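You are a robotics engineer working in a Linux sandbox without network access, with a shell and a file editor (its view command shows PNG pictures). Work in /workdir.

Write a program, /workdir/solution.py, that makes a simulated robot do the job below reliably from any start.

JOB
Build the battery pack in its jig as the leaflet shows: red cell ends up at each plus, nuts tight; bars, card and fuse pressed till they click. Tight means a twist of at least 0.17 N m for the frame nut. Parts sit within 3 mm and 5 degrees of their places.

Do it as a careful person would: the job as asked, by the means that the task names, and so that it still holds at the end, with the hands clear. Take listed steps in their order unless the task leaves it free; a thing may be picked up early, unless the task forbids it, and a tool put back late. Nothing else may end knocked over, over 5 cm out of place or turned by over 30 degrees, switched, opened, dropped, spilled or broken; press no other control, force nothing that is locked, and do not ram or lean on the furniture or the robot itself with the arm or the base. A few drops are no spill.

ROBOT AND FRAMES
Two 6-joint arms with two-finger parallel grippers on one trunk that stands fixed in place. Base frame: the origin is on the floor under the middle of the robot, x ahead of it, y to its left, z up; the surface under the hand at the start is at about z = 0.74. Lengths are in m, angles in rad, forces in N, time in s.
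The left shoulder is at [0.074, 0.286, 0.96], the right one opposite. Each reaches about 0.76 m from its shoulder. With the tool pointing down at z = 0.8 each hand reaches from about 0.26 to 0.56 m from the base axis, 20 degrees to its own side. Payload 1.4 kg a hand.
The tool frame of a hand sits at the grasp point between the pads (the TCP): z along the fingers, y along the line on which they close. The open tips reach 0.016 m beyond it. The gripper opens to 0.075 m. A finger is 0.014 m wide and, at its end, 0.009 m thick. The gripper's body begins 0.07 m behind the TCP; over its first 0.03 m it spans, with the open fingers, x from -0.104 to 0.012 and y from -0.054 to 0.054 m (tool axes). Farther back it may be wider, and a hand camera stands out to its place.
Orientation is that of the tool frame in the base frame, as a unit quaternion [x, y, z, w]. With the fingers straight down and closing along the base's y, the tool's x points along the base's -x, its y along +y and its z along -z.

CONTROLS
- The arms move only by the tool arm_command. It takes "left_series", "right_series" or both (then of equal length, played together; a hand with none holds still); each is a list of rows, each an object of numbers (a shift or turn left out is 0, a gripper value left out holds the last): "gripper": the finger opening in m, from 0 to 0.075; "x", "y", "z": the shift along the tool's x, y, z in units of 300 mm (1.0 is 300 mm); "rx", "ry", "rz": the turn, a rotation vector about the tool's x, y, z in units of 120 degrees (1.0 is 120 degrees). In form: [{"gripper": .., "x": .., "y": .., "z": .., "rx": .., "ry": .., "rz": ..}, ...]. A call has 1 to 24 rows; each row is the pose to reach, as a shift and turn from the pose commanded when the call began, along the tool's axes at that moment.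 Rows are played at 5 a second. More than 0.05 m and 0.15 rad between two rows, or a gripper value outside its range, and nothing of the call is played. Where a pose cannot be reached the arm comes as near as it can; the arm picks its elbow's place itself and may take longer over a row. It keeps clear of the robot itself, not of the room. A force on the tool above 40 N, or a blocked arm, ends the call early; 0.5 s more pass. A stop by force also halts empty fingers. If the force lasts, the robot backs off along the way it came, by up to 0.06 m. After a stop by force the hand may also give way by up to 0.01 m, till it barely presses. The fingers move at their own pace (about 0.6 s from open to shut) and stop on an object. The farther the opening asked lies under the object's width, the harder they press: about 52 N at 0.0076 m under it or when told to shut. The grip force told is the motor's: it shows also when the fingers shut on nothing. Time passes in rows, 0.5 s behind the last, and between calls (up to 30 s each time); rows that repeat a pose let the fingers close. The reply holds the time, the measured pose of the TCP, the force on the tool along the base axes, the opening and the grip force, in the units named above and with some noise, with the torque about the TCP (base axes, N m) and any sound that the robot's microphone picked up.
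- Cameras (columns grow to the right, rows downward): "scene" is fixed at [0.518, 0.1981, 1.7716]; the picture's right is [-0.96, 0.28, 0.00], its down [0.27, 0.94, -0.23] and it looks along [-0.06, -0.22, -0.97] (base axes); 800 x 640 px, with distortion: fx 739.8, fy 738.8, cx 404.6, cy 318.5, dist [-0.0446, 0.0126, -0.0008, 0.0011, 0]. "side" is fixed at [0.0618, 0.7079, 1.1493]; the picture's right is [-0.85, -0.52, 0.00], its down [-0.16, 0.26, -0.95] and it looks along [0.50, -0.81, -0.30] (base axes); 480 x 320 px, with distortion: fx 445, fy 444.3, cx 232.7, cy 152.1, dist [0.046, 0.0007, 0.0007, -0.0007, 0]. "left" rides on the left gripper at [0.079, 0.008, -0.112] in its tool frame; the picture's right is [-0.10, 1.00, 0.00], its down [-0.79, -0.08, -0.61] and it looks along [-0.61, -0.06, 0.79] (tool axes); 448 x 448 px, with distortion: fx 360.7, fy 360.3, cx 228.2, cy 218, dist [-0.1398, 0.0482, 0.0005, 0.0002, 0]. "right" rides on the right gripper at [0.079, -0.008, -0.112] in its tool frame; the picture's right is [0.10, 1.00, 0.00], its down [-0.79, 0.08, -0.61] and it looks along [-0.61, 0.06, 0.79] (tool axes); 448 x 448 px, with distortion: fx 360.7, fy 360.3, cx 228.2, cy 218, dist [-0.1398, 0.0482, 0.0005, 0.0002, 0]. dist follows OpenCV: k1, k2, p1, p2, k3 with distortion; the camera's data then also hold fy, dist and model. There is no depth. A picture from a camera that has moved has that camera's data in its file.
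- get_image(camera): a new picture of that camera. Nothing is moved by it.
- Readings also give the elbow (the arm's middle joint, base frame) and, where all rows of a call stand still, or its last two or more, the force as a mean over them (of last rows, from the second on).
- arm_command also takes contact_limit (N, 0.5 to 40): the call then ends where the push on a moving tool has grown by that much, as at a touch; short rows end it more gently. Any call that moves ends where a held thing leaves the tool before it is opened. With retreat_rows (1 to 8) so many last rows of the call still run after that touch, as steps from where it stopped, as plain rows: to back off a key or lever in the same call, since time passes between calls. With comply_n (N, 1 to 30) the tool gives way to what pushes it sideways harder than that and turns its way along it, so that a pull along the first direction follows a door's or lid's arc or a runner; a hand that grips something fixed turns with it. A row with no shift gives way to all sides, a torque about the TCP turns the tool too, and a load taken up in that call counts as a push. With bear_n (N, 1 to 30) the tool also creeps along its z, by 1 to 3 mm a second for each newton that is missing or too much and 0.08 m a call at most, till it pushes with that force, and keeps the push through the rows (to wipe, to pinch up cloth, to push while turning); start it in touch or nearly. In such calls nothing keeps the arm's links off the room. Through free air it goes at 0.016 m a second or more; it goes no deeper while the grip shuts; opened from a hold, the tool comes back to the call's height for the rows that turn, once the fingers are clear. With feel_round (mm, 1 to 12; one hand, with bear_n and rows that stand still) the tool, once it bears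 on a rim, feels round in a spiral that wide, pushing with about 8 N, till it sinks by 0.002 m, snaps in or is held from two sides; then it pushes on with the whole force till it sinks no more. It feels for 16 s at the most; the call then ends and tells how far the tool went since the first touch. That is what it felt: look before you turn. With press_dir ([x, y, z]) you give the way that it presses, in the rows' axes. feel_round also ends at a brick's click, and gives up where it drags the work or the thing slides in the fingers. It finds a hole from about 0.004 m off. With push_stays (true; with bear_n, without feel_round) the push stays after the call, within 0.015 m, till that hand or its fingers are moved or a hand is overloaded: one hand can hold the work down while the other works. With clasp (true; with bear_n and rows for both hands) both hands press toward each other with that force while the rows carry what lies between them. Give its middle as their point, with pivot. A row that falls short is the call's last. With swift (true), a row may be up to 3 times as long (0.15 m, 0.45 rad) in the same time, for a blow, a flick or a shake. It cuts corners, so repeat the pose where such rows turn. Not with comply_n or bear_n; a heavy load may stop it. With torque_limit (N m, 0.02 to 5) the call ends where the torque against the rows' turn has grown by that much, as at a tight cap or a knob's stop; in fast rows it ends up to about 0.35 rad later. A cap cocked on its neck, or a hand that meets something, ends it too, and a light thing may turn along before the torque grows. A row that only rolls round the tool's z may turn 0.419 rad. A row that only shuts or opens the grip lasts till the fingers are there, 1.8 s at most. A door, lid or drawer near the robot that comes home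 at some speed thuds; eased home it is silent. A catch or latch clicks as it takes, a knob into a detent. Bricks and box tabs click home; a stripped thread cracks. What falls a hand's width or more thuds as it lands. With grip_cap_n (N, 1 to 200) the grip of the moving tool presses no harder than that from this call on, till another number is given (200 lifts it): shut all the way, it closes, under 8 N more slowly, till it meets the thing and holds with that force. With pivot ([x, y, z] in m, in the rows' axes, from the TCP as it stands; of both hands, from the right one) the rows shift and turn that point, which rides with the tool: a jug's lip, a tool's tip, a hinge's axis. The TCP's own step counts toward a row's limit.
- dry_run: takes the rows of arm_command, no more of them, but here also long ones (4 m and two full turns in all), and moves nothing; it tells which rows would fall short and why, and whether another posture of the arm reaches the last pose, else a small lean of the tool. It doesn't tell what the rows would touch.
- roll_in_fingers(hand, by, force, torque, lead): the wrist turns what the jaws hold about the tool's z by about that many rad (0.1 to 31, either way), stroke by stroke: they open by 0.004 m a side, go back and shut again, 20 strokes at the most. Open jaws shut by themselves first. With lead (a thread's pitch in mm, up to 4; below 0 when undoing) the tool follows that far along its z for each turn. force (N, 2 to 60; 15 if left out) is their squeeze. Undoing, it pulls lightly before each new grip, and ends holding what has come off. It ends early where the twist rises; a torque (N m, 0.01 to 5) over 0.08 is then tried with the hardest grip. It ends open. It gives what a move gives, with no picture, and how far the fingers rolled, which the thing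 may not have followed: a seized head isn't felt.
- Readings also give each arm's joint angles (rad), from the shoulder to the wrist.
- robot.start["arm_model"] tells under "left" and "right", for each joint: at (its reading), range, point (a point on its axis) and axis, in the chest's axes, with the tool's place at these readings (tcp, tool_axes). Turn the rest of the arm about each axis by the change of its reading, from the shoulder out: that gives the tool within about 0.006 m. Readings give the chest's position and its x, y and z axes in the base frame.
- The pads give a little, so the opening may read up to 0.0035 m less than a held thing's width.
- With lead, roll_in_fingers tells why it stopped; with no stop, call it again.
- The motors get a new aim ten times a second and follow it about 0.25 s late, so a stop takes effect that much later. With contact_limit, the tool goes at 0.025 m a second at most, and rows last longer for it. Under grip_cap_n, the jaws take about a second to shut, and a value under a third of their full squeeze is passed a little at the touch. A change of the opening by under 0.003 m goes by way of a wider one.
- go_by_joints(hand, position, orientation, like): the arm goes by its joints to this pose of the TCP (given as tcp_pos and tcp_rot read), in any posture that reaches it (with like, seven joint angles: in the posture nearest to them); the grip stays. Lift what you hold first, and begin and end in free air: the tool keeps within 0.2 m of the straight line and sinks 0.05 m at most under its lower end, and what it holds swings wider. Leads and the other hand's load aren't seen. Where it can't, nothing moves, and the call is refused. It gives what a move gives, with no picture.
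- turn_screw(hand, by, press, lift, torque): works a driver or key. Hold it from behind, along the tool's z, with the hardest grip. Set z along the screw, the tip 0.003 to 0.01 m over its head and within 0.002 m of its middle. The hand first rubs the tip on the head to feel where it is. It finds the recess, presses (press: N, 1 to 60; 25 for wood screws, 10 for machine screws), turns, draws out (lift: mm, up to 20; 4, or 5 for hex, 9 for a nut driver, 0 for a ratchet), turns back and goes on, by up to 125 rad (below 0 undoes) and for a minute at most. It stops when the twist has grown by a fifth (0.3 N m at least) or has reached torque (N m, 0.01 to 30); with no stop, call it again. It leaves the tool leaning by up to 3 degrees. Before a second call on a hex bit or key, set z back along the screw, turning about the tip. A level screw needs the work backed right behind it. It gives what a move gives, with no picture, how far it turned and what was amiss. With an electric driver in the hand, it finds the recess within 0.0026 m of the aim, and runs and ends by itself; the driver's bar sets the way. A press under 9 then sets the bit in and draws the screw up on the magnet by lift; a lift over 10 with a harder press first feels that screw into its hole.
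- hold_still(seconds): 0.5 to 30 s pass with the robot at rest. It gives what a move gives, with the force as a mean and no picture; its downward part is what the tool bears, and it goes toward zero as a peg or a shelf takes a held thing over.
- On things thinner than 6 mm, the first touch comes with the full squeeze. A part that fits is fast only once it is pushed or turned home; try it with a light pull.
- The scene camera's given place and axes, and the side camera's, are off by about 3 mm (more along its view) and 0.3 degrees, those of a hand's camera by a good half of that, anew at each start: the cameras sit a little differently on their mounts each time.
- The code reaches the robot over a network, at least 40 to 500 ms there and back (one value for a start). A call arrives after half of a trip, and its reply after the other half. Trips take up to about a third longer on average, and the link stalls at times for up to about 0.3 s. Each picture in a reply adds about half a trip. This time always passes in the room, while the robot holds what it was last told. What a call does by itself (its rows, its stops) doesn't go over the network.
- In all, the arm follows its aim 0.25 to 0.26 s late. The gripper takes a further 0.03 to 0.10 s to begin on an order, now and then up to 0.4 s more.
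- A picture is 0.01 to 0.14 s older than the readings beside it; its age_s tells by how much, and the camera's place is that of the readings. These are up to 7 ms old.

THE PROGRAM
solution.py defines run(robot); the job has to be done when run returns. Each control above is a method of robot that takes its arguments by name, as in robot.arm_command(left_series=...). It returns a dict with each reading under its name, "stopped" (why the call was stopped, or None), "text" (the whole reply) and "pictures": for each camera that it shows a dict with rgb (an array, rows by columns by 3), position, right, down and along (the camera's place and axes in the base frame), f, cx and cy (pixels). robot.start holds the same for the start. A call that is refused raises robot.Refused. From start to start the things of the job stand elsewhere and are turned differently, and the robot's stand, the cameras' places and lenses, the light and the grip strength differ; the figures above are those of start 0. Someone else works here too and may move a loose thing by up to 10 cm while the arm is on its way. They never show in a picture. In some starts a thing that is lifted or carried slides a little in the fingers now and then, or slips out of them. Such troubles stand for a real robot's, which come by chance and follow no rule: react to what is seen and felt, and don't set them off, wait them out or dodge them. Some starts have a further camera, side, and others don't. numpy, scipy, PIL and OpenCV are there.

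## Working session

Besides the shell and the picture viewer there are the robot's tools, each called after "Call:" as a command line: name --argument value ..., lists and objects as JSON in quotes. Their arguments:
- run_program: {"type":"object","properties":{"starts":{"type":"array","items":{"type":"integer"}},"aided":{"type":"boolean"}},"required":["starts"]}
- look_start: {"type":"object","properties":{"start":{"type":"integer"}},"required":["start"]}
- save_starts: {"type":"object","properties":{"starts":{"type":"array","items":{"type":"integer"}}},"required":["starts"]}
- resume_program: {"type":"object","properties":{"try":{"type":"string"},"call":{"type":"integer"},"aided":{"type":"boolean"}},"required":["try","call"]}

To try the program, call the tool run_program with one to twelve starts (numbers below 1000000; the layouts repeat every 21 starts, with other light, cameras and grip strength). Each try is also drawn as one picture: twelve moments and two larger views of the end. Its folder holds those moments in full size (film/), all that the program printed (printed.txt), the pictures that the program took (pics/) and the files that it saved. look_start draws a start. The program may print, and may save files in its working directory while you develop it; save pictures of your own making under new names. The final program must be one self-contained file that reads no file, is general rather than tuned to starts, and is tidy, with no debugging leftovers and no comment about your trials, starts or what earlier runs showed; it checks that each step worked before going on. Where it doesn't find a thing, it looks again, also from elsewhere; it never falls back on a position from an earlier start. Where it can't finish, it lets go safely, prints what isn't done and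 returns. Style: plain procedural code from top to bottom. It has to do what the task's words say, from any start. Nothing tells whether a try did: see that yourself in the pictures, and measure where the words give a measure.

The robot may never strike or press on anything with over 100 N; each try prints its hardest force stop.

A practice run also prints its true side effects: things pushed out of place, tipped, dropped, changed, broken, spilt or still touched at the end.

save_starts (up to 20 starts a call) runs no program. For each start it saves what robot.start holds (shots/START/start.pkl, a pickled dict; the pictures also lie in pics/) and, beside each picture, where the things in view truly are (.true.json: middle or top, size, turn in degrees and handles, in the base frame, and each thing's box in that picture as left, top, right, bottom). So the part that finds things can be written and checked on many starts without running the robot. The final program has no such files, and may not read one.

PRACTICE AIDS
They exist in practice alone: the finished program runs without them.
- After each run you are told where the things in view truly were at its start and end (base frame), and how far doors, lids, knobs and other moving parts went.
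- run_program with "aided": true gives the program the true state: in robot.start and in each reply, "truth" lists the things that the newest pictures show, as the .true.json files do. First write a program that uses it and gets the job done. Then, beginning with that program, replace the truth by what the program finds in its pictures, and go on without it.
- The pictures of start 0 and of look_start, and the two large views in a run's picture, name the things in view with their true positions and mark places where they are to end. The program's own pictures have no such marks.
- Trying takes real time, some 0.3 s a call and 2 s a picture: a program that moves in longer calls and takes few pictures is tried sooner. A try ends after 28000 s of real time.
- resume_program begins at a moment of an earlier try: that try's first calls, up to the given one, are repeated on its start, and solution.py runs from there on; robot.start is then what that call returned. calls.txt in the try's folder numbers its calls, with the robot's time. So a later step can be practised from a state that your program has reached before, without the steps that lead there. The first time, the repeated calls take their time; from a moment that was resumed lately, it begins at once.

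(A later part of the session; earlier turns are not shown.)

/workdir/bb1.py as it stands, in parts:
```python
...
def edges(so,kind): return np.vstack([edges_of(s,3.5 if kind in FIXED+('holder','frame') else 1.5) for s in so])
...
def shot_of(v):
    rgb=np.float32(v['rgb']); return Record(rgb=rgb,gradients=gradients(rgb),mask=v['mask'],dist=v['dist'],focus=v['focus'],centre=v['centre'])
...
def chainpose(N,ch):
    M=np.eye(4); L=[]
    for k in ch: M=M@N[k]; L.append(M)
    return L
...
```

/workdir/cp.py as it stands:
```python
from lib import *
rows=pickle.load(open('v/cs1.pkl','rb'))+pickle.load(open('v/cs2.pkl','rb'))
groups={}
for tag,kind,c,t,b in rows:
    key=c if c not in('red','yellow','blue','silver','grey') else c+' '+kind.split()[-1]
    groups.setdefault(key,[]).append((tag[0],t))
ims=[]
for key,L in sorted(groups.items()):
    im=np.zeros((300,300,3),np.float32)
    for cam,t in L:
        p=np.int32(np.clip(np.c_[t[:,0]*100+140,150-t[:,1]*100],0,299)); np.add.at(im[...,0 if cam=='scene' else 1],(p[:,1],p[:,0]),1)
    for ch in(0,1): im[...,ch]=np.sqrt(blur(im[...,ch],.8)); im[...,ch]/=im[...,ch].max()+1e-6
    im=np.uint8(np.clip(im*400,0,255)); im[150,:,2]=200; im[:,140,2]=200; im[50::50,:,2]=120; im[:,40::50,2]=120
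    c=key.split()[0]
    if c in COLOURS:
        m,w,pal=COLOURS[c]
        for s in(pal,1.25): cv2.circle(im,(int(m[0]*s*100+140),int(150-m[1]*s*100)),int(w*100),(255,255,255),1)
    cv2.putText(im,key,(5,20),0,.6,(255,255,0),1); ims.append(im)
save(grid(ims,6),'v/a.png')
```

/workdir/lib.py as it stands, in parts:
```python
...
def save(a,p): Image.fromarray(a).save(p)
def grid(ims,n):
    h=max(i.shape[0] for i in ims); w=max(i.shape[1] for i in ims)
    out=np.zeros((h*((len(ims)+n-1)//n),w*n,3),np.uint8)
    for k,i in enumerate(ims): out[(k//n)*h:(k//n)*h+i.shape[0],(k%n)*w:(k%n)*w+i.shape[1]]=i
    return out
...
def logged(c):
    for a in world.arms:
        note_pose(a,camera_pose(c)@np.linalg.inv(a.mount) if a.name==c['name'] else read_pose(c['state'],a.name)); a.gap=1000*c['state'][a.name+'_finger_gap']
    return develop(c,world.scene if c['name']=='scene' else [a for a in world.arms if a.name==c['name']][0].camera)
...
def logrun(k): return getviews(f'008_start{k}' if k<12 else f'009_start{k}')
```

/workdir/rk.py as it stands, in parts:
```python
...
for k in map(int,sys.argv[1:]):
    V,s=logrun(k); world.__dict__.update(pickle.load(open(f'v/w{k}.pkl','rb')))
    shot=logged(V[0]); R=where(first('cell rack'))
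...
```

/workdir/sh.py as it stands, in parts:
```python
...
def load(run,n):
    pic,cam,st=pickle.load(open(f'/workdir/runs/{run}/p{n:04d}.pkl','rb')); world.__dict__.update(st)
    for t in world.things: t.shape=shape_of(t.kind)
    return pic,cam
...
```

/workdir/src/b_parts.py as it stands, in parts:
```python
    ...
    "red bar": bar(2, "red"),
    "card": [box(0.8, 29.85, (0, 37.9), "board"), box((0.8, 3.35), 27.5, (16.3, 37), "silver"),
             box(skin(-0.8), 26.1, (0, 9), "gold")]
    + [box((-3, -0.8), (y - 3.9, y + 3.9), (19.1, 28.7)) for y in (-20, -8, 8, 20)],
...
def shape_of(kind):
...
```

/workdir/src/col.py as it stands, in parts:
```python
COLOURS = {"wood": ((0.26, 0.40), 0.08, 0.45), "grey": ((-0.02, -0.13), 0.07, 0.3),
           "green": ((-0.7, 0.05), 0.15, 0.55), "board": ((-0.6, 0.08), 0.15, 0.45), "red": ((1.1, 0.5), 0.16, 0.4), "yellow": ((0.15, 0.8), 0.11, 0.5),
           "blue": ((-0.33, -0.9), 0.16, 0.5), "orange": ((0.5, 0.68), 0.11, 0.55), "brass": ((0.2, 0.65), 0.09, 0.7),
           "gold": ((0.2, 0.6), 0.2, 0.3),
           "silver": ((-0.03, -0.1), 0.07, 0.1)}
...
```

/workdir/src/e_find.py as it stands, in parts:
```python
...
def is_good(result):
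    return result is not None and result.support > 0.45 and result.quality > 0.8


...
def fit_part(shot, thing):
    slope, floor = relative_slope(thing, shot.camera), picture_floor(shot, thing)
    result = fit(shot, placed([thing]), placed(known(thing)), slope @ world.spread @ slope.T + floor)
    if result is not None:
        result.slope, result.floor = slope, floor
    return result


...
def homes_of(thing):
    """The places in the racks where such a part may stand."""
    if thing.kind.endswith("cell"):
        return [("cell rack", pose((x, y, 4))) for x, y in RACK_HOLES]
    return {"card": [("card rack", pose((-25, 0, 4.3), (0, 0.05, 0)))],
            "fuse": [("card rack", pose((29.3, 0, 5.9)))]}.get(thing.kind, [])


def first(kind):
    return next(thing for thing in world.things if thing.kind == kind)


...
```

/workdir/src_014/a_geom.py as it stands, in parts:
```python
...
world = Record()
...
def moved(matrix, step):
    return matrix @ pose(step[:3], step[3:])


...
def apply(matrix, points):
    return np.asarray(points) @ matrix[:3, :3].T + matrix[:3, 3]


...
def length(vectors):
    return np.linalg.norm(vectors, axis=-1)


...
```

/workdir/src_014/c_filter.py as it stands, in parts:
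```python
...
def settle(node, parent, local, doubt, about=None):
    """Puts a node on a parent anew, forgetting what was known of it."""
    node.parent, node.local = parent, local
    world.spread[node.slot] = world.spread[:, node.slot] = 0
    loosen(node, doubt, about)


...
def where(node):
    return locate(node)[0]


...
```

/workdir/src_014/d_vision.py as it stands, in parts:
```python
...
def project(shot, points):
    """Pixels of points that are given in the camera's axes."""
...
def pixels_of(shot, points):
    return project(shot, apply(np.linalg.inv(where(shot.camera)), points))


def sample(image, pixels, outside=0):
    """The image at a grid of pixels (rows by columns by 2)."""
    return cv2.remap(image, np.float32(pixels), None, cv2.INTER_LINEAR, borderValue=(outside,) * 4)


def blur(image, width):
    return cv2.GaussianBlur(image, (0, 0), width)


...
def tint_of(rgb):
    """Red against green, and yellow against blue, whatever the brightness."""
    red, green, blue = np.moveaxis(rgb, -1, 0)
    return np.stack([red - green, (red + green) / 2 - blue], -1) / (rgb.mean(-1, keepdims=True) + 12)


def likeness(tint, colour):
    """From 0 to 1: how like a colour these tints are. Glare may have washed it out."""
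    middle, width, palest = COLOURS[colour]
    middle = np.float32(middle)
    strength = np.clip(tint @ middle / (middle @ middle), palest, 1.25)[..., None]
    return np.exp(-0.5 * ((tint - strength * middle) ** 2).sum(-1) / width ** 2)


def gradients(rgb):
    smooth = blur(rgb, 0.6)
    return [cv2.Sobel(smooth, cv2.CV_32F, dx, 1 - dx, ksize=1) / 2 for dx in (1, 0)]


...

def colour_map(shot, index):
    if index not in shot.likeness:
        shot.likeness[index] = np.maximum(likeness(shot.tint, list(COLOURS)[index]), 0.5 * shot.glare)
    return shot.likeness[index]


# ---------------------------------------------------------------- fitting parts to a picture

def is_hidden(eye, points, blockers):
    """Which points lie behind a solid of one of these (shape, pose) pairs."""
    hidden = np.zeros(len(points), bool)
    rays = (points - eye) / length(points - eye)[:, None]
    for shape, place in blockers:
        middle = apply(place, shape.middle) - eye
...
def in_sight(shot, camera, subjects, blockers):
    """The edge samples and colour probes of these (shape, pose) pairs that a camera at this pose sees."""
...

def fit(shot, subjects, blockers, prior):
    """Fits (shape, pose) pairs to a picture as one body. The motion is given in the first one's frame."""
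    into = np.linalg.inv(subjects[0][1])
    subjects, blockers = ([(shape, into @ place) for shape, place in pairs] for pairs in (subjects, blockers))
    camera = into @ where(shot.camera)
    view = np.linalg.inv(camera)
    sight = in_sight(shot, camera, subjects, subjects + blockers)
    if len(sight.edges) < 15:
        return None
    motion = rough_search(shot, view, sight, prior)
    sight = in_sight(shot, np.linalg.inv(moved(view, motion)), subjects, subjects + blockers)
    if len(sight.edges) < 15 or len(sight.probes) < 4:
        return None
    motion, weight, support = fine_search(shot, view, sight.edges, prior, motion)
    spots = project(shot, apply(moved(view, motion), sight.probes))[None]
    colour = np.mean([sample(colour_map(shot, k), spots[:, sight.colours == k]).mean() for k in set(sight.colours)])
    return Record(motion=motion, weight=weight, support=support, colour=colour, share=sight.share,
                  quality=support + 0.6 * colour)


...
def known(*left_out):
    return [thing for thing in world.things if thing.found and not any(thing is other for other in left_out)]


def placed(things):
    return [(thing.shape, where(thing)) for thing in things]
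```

View /workdir/v/a.png

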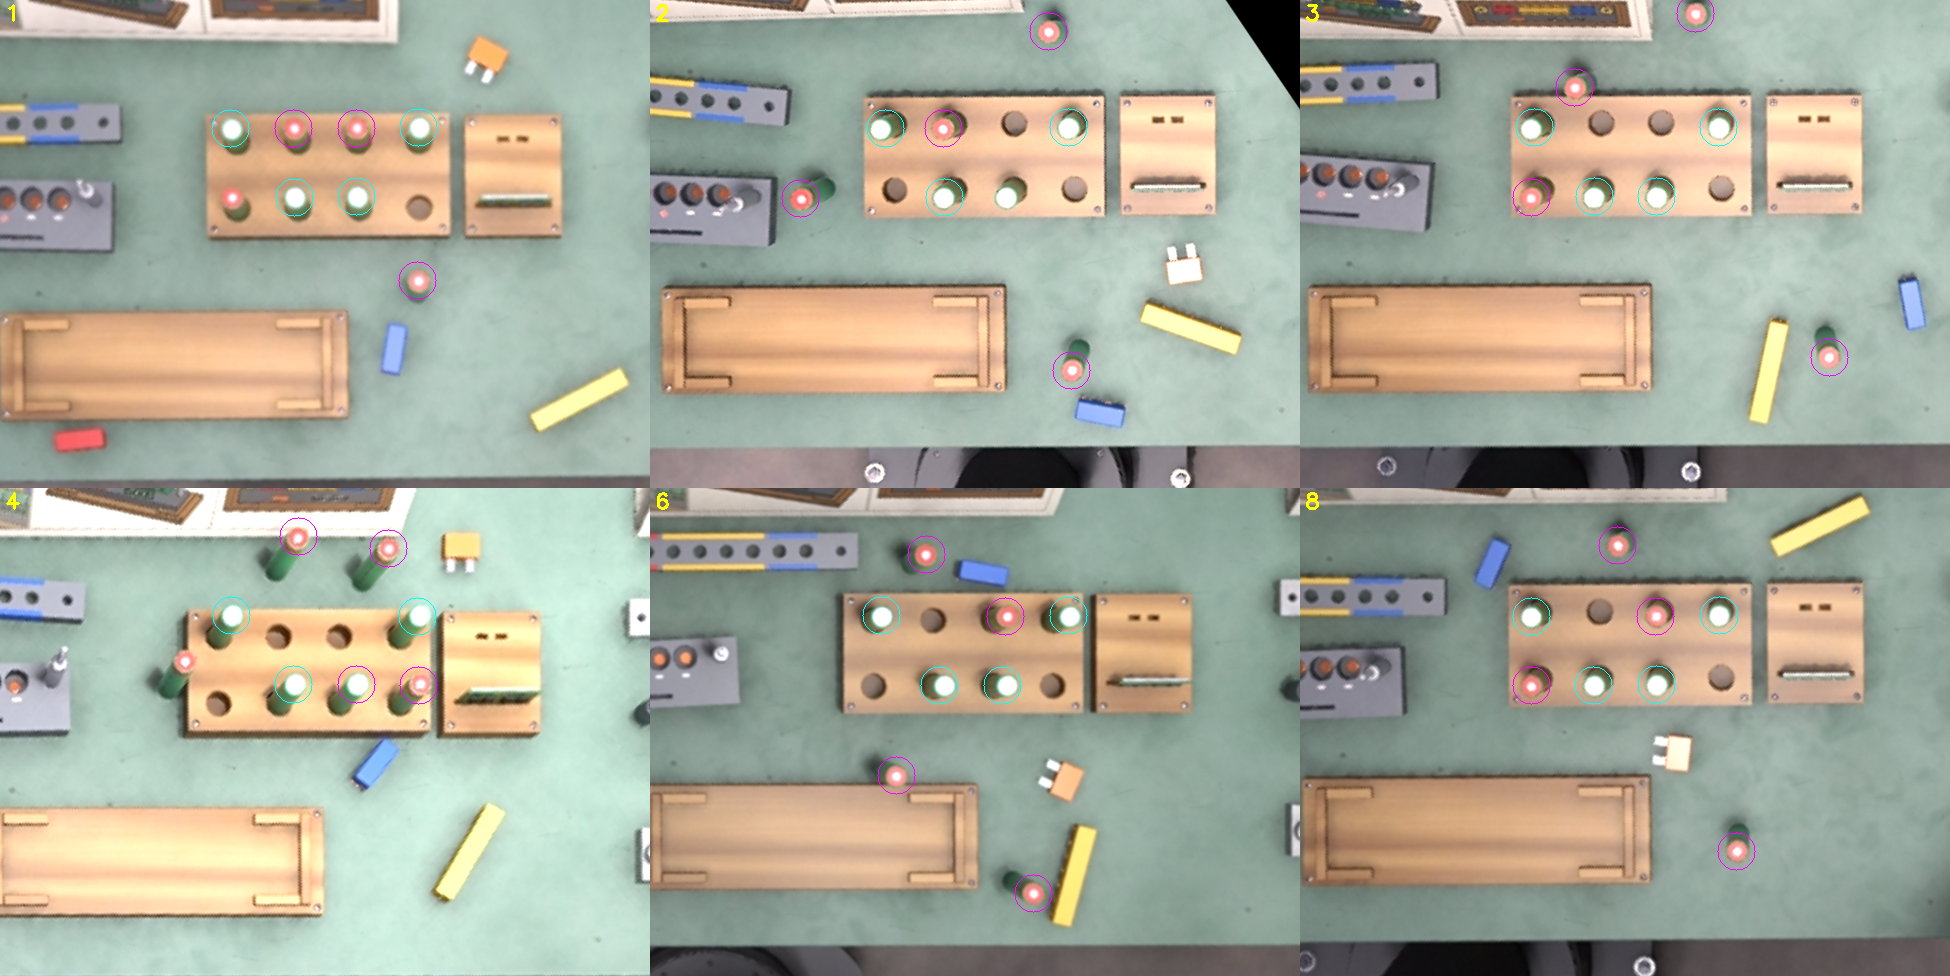

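```bash
cd /workdir; export OMP_NUM_THREADS=1; cat > cs2.py <<'E'
from bb1 import *
V,N,N0,prior,D=pickle.load(open('v/bb1.pkl','rb')); rows=[]
for v in V:
    shot=shot_of(v); C=N[v['ck']]; tint=tint_of(blur(shot.rgb,.7)*v['bal'])
    bl=[(shape_of(k),chainpose(N,ch)[-1]) for k,ch,_ in v['items']]
    for (k,ch,use),pl in zip(v['items'],bl):
        if not use or length(pl[1][:3,3]-C[:3,3])>260: continue
        sg=in_sight(shot,C,[pl],bl)
        if not len(sg.probes): continue
        px=project(shot,apply(np.linalg.inv(C),sg.probes))[None]; t=sample(tint,px)[0]; b=sample(shot.rgb,px)[0]
        for c in set(sg.colours): rows.append((('scene' if 'held' in ch[0] else 'hand',v['run']),k,list(COLOURS)[c],t[sg.colours==c],b[sg.colours==c]))
pickle.dump(rows,open('v/cs3.pkl','wb'))
E
python cs2.py; sed -i "s/^rows=.*/rows=sum((pickle.load(open(f'v\/cs{k}.pkl','rb')) for k in sys.argv[1]),[])/" cp.py; python cp.py 3
```

```text
(no output)
```

View /workdir/v/a.png

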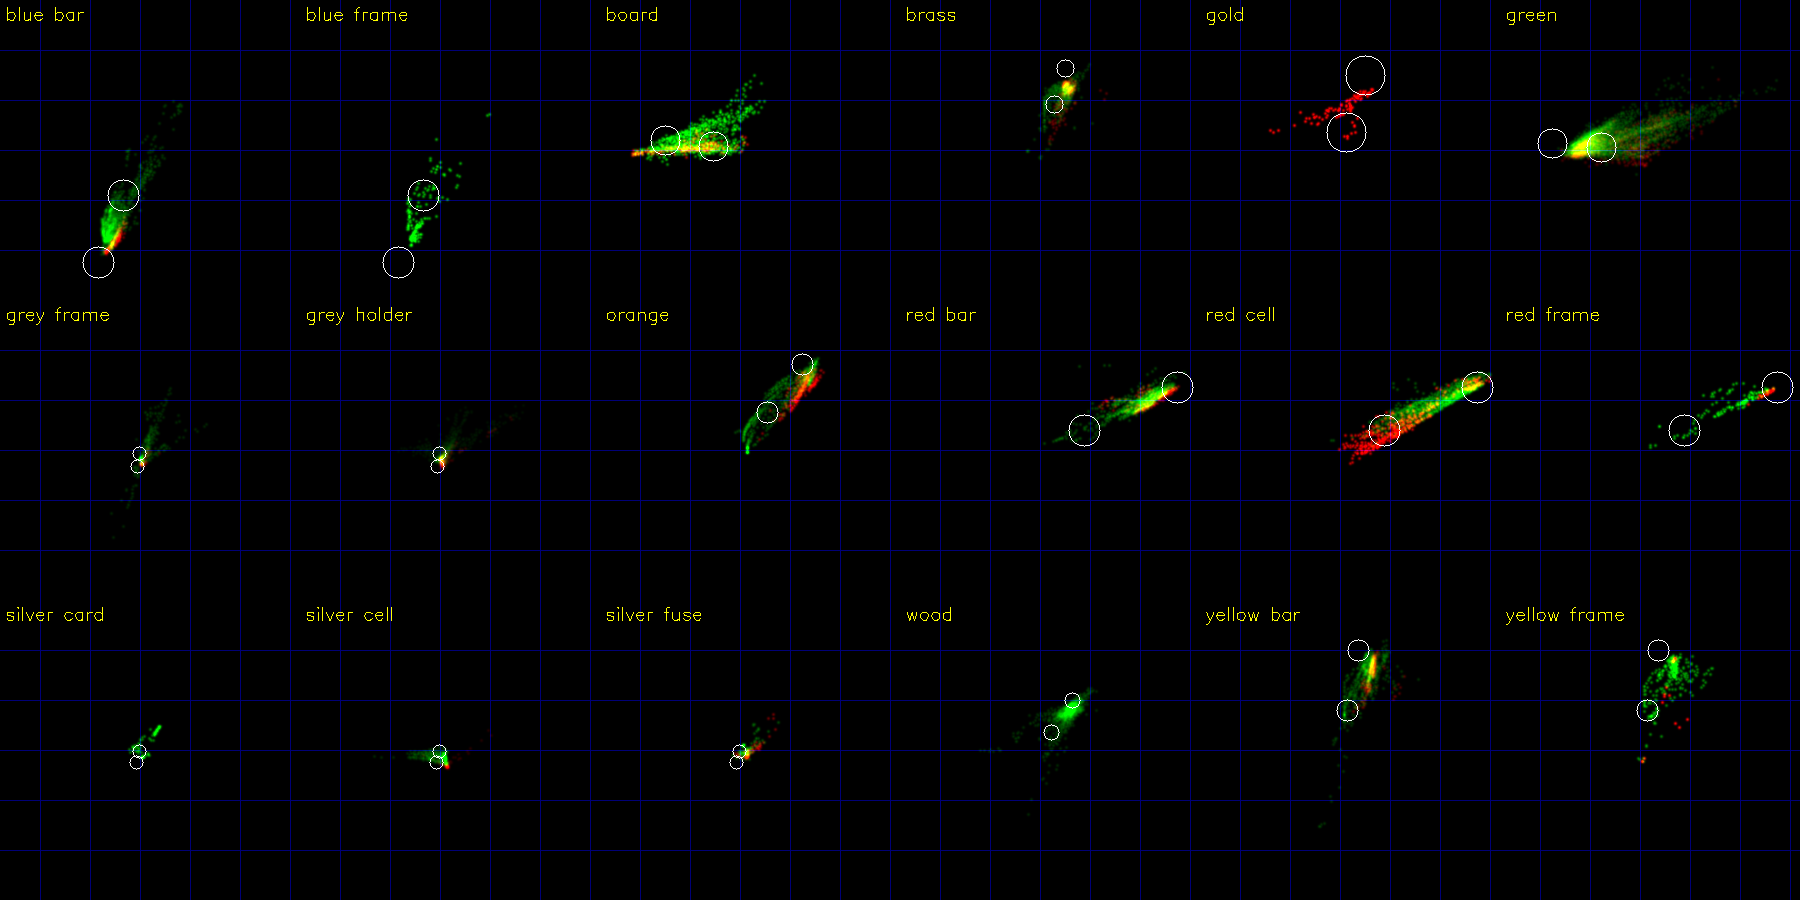

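```bash
cd /workdir; export OMP_NUM_THREADS=1; cat > src/col.py <<'E'

# For each colour: the line of tints that it takes on in shade, sheen and reflections, the
# width of that line, and how well it fits a spot that the light has washed out.
COLOURS = {"wood": ([(0.12, 0.2), (0.4, 0.52)], 0.08, 0.3),
           "grey": ([(0, -0.03), (0, -0.15)], 0.07, 0.3),
           "green": ([(-1.05, -0.03), (-0.37, 0.07), (-0.05, 0.3)], 0.11, 0),
           "red": ([(0.37, 0.17), (1.35, 0.62)], 0.13, 0),
           "yellow": ([(0.08, 0.4), (0.35, 0.95)], 0.11, 0.5),
           "blue": ([(-0.15, -0.4), (-0.36, -1)], 0.14, 0),
           "orange": ([(0.25, 0.33), (0.75, 0.85)], 0.11, 0.6),
           "brass": ([(0.12, 0.45), (0.32, 0.68)], 0.1, 0.5),
           "silver": ([(-0.06, 0.02), (0.02, -0.1), (0.08, 0.08)], 0.07, 1)}
TABLE_RGB = np.float32([108, 125, 118])
E
python - <<'E'
s=open('/workdir/src/b_parts.py').read()
s=s.replace('"board"','"green"').replace('(16.3, 37), "silver")','(16.3, 37))').replace(', (0, 9), "gold")',', (0, 9))')
open('/workdir/src/b_parts.py','w').write(s)
s=open('/workdir/src/d_vision.py').read()
a=s.index('def likeness'); b=s.index('def gradients')
s=s[:a]+s[b:]
a=s.index('def colour_map'); b=s.index('# ---------------------------------------------------------------- fitting')
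s=s[:a]+'''def colour_map(shot, index):
    """From 0 to 1: how like a colour each pixel is."""
    if index not in shot.likeness:
        line, width, washed = list(COLOURS.values())[index]
        likeness = washed * shot.glare
        for start, end in np.float32([line[:-1], line[1:]]).transpose(1, 0, 2):
            share = np.clip((shot.tint - start) @ (end - start) / length(end - start) ** 2, 0, 1)[..., None]
            likeness = np.maximum(likeness, np.exp(-0.5 * (length(shot.tint - start - share * (end - start)) / width) ** 2))
        shot.likeness[index] = likeness
    return shot.likeness[index]


'''+s[b:]
a=s.index('def fit(shot')
s=s[:a]+'''def colour_match(shot, view, sight):
    """From 0 to 1: how well the colours agree, away from the blurred edges. The worst colour counts most."""
    spots, outline = project(shot, apply(view, sight.probes)), project(shot, apply(view, sight.edges[:, :3]))
    clear = np.minimum(length(spots[:, None] - outline).min(1) / 2.5, 1) ** 2 + 1e-6
    colours = np.unique(sight.colours)
    weights = clear * (sight.colours == colours[:, None])
    matches = [np.average(sample(colour_map(shot, k), spots[None])[0], weights=row) for k, row in zip(colours, weights)]
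    return 1 / np.average(1 / (np.array(matches) + 0.2), weights=np.minimum(weights.sum(1), 12)) - 0.2


'''+s[a:]
a=s.index('    spots = project(shot, apply(moved(view, motion), sight.probes))'); b=s.index('    return Record(motion=motion')
s=s[:a]+'    colour = colour_match(shot, moved(view, motion), sight)\n'+s[b:]
open('/workdir/src/d_vision.py','w').write(s)
s=open('/workdir/src/e_find.py').read()
s=s.replace("result.support > 0.45 and result.quality > 0.8","result.support > 0.4 and result.colour > 0.25 and result.quality > 0.8")
open('/workdir/src/e_find.py','w').write(s)
E
(python t2.py x 0 1 2 3 4 5 6 7 8 9 > v/o1.txt & python t2.py x 10 11 12 13 14 15 16 17 18 19 > v/o2.txt; wait); cat v/o1.txt v/o2.txt | sed 's/\[array.*//' | cut -c1-400
```

```text
0 18s plus c 0.78/0.44 minus  0.59/0.89(0.48/0.57) card 0.77/0.33 yellow 0.49/0.94(0.71/0.26) blue b 0.69/0.86 red ba 0.62/1.00 nut 0.90/0.45 fuse 0.87/0.96(0.55/0.85)
     0.76 0.73 card!0.41/0.14 0.90 0.92 0.78 0.83 0.84 0.83 0.82 0.84 table 739.5 
1 20s plus cell MISSING minus  0.61/0.87(0.55/0.57) card MISSING yellow 0.96/0.98 blue b 0.83/0.94(0.76/0.38) red ba 0.88/0.99(0.58/0.57) nut 0.89/0.99(0.59/0.75) fuse 0.76/0.92(0.52/0.97)
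     0.84 0.77 0.91 0.89 0.80 0.85 0.83 0.87 0.77 0.87 table 739.3 
2 17s plus c 0.86/0.43 minus  0.76/0.87(0.54/0.54) card MISSING yellow 0.93/0.98(0.56/0.74) blue b 0.89/0.98 red ba 0.92/0.99(0.60/0.73) nut 0.89/0.97(0.47/0.85) fuse 0.84/0.70(0.49/0.97)
     0.84 minus cell!0.19/0.60 0.76 minus cell!0.37/0.45 0.88 minus cell!0.52/0.42 0.89 0.79 minus cell!0.14/0.14 0.85 minus cell!0.25/0.47 0.80 0.90 0.82 0.89 table 737.8 
3 16s plus c 0.64/0.40 minus  0.83/0.85(0.50/0.57) card MISSING yellow 0.92/0.99(0.60/0.77) blue b 0.73/0.96(0.82/0.28) red ba 0.90/0.99(0.57/0.67) nut 0.90/0.97(0.42/0.83) fuse 0.86/0.96(0.48/0.96)
     0.88 0.83 fuse!0.08/0.76 0.96 0.93 0.86 minus cell!0.44/0.47 fuse!0.15/0.67 0.85 minus cell!0.25/0.60 0.79 minus cell!0.26/0.43 0.83 minus cell!0.25/0.52 0.75 minus cell!0.38/0.36 0.84 table 740.4 
4 16s plus c 0.74/0.42 minus  0.82/0.76 card 0.72/0.55 yellow 0.96/0.56(0.82/0.28) blue b 0.83/0.97 red ba 0.80/1.00(0.73/0.33) nut 0.85/0.47(0.56/0.41) fuse 0.82/0.57(0.50/0.66)
     0.88 0.84 0.94 0.91 0.83 0.77 yellow bar!0.43/0.49 0.85 0.82 0.73 0.84 table 738.1 
5 15s plus c 0.69/0.42 minus  0.63/0.84 card 0.86/0.28 yellow 0.63/1.00(0.49/0.74) blue b 0.87/0.97 red ba 0.73/0.99(0.80/0.41) nut 0.87/0.96(0.48/0.66) fuse 0.86/0.97(0.45/0.97)
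     0.84 0.83 0.93 0.94 0.87 card!0.56/0.26 0.81 0.86 0.82 0.79 0.83 table 741.4 
6 15s plus c 0.70/0.47 minus  0.47/0.82 card 0.81/0.29 yellow 0.61/0.99(0.79/0.25) blue b 0.68/0.97 red ba 0.78/0.99(0.77/0.51) nut 0.89/0.97 fuse 0.85/0.98(0.47/0.91)
     0.82 0.85 card!0.55/0.16 0.96 0.93 0.87 0.80 0.86 0.81 0.75 0.85 table 740.1 
7 14s plus c 0.90/0.42 minus  0.68/0.90 card 0.80/0.51 yellow 0.96/0.71(0.62/0.55) blue b 0.87/1.00(0.75/0.25) red ba 0.89/0.99(0.63/0.53) nut 0.97/0.98(0.61/0.42) fuse 0.90/0.91(0.55/0.86)
     0.81 0.75 card!0.51/0.13 yellow bar!0.34/0.46 0.93 0.89 0.77 card!0.52/0.11 0.89 0.90 0.87 0.87 0.88 table 738.2 
8 12s plus c 0.63/0.41 minus  0.65/0.88(0.57/0.62) card MISSING yellow 0.99/0.97(0.65/0.72) blue b 0.79/0.96(0.75/0.29) red ba 0.87/0.99(0.64/0.76) nut 0.93/0.98(0.48/0.80) fuse 0.43/0.74
     0.87 0.87 0.90 0.95 0.87 0.83 fuse!0.27/0.06 0.87 0.77 fuse!0.32/0.39 0.82 0.91 table 739.2 
9 14s plus c 0.81/0.39 minus  0.72/0.88 card 0.74/0.39 yellow 0.92/0.98(0.57/0.74) blue b 0.85/0.99(0.75/0.30) red ba 0.87/0.99(0.53/0.81) nut 0.94/0.95(0.54/0.86) fuse 0.79/0.98(0.47/0.98)
     0.78 0.76 card!0.43/0.31 0.87 0.88 0.81 0.87 0.81 0.88 0.80 0.87 table 737.1 
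10 17s plus c 0.88/0.42 minus  0.59/0.88 card 0.80/0.43 yellow 0.78/0.90(0.58/0.69) blue b 0.92/0.99(0.74/0.27) red ba 0.95/0.99(0.60/0.55) nut 0.98/0.98(0.60/0.36) fuse 0.92/0.93(0.48/0.91)
     0.80 0.79 card!0.46/0.06 0.93 0.86 0.78 card!0.43/0.14 0.80 0.84 0.83 0.77 0.84 table 739.1 
11 23s plus c 0.86/0.40 minus  0.71/0.86 card 0.75/0.44 yellow 0.81/0.93(0.51/0.71) blue b 0.94/0.96 red ba 0.93/1.00(0.61/0.52) nut 0.95/0.99(0.48/0.65) fuse 0.89/0.97(0.55/0.96)
     0.73 0.75 card!0.50/0.28 fuse!0.41/0.46 0.93 0.91 0.83 card!0.54/0.22 0.80 0.87 0.84 0.79 0.85 table 736.9 
12 15s plus c 0.85/0.41 minus  0.59/0.86 card 0.77/0.47 yellow 0.98/1.00(0.58/0.75) blue b 0.92/0.98 red ba 0.78/0.99(0.60/0.79) nut 0.88/0.99 fuse 0.89/0.91(0.43/0.96)
     0.78 0.82 0.92 0.92 0.83 0.85 0.87 0.82 0.88 0.85 table 737.1 
13 14s plus c 0.88/0.45 minus  0.76/0.77 card 0.75/0.63 yellow 0.99/0.78(0.79/0.66) blue b 0.94/0.99 red ba 0.95/0.99(0.56/0.63) nut 0.97/0.98(0.64/0.43) fuse 0.89/0.84(0.61/0.79)
     0.84 0.82 0.90 0.94 0.82 card!0.45/0.24 0.90 0.90 0.86 0.89 0.89 table 736.8 
14 13s plus c 0.85/0.72 minus  0.67/0.80 card 0.66/0.66 yellow 0.98/0.52(0.64/0.47) blue b 0.86/0.99 red ba 0.95/0.99 nut 0.91/0.98(0.52/0.53) fuse 0.89/0.47(0.56/0.41)
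     0.88 0.86 0.77 0.90 0.90 0.85 0.88 0.80 0.79 0.89 table 735.6 
15 16s plus c 0.78/0.48 minus  0.66/0.83 card 0.73/0.59 yellow 0.64/0.81(0.68/0.34) blue b 0.87/1.00 red ba 0.94/0.99(0.57/0.75) nut 0.89/0.91 fuse 0.82/0.79(0.50/0.74)
     0.89 0.82 0.88 0.93 0.82 0.80 0.84 0.84 0.86 0.87 table 741.4 
16 16s plus c 0.72/0.39 minus  0.65/0.85 card 0.78/0.40 yellow 0.87/1.00(0.56/0.86) blue b 0.77/0.97 red ba 0.94/0.99(0.51/0.70) nut 0.98/0.96 fuse 0.76/0.94(0.43/0.88)
     0.83 0.77 card!0.53/0.41 0.88 0.89 0.83 0.85 0.80 0.78 0.74 0.84 table 742.8 
17 15s plus c 0.82/0.41 minus  0.69/0.86 card 0.77/0.46 yellow 0.89/0.88(0.56/0.67) blue b 0.64/0.99(0.67/0.27) red ba 0.92/0.99(0.68/0.74) nut 0.92/0.94 fuse 0.82/0.96(0.47/0.94)
     0.88 0.76 card!0.52/0.29 0.92 0.89 0.85 0.83 0.82 0.81 0.78 0.81 table 736.7 
18 13s plus c 0.85/0.50 minus  0.65/0.75 card 0.81/0.57 yellow 0.93/0.79(0.68/0.72) blue b 0.85/0.93(0.76/0.29) red ba 0.94/0.96(0.66/0.51) nut 0.99/0.97(0.60/0.47) fuse 0.92/0.85(0.57/0.79)
     0.84 0.82 0.90 0.92 0.85 0.84 0.86 0.85 0.88 0.87 table 736.9 
19 13s plus c 0.88/0.46 minus  0.69/0.90 card 0.79/0.55 yellow 0.97/0.67 blue b 0.91/0.59(0.73/0.31) red ba 0.95/0.99(0.65/0.52) nut 0.97/0.99(0.51/0.54) fuse 0.88/0.70(0.53/0.70)
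     0.75 0.78 0.92 0.90 0.78 card!0.44/0.09 0.86 0.82 0.84 0.82 0.83 table 740.0 
```

```bash
cd /workdir; export OMP_NUM_THREADS=1; cat > dd.py <<'E'
from lib import *
ims=[]
for a in sys.argv[1:]:
    k,kind,where_=a.split(':'); k=int(k); kind=kind.replace('_',' ')
    V,s=logrun(k); world.__dict__.update(pickle.load(open(f'v/w{k}.pkl','rb'))); shot=logged(V[0])
    th=[t for t in world.things if t.kind==kind][-1]
    if where_:
        h,local=homes_of(th)[int(where_)]
        for o in known():
            if o.kind==kind and length(where(o)[:3,3]-(where(first(h))@local)[:3,3])<8: o.found=False
        settle(th,first(h),local,[0.8, 0.8, 0.3, 0.02, 0.03, 0.02]); th.found=False
    r=fit_part(shot,th); W=moved(where(th),r.motion); pl=[(th.shape,W)]
    sg=in_sight(shot,where(shot.camera),pl,pl+placed(known(th))); c=pixels_of(shot,apply(W,th.shape.middle)); s=10
    x0,y0=np.int32(c)-28; im=cv2.resize(np.uint8(shot.rgb[y0:y0+56,x0:x0+56]),None,fx=s,fy=s,interpolation=cv2.INTER_CUBIC); raw=im.copy()
    P=lambda p:tuple(np.int32((p-(x0,y0)+.5)*s))
    for p in pixels_of(shot,sg.edges[:,:3]): cv2.circle(im,P(p),2,(255,0,255),-1)
    for p,cc in zip(pixels_of(shot,sg.probes),sg.colours):
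        v=float(sample(colour_map(shot,cc),p[None,None])[0,0]); cv2.circle(im,P(p),3,(int(255*(1-v)),int(255*v),0) ,-1 if list(COLOURS)[cc]=='green' else 1)
    cv2.putText(im,f'{a} {r.support:.2f}/{r.colour:.2f}',(5,20),0,.7,(255,255,0),2); ims.append(im)
save(grid(ims,4),'v/a.png')
E
python dd.py 1:plus_cell:3 2:minus_cell:1 1:card:0 2:card:0 3:fuse: 8:fuse: 11:fuse: 0:yellow_bar:
```

```text
(no output)
```

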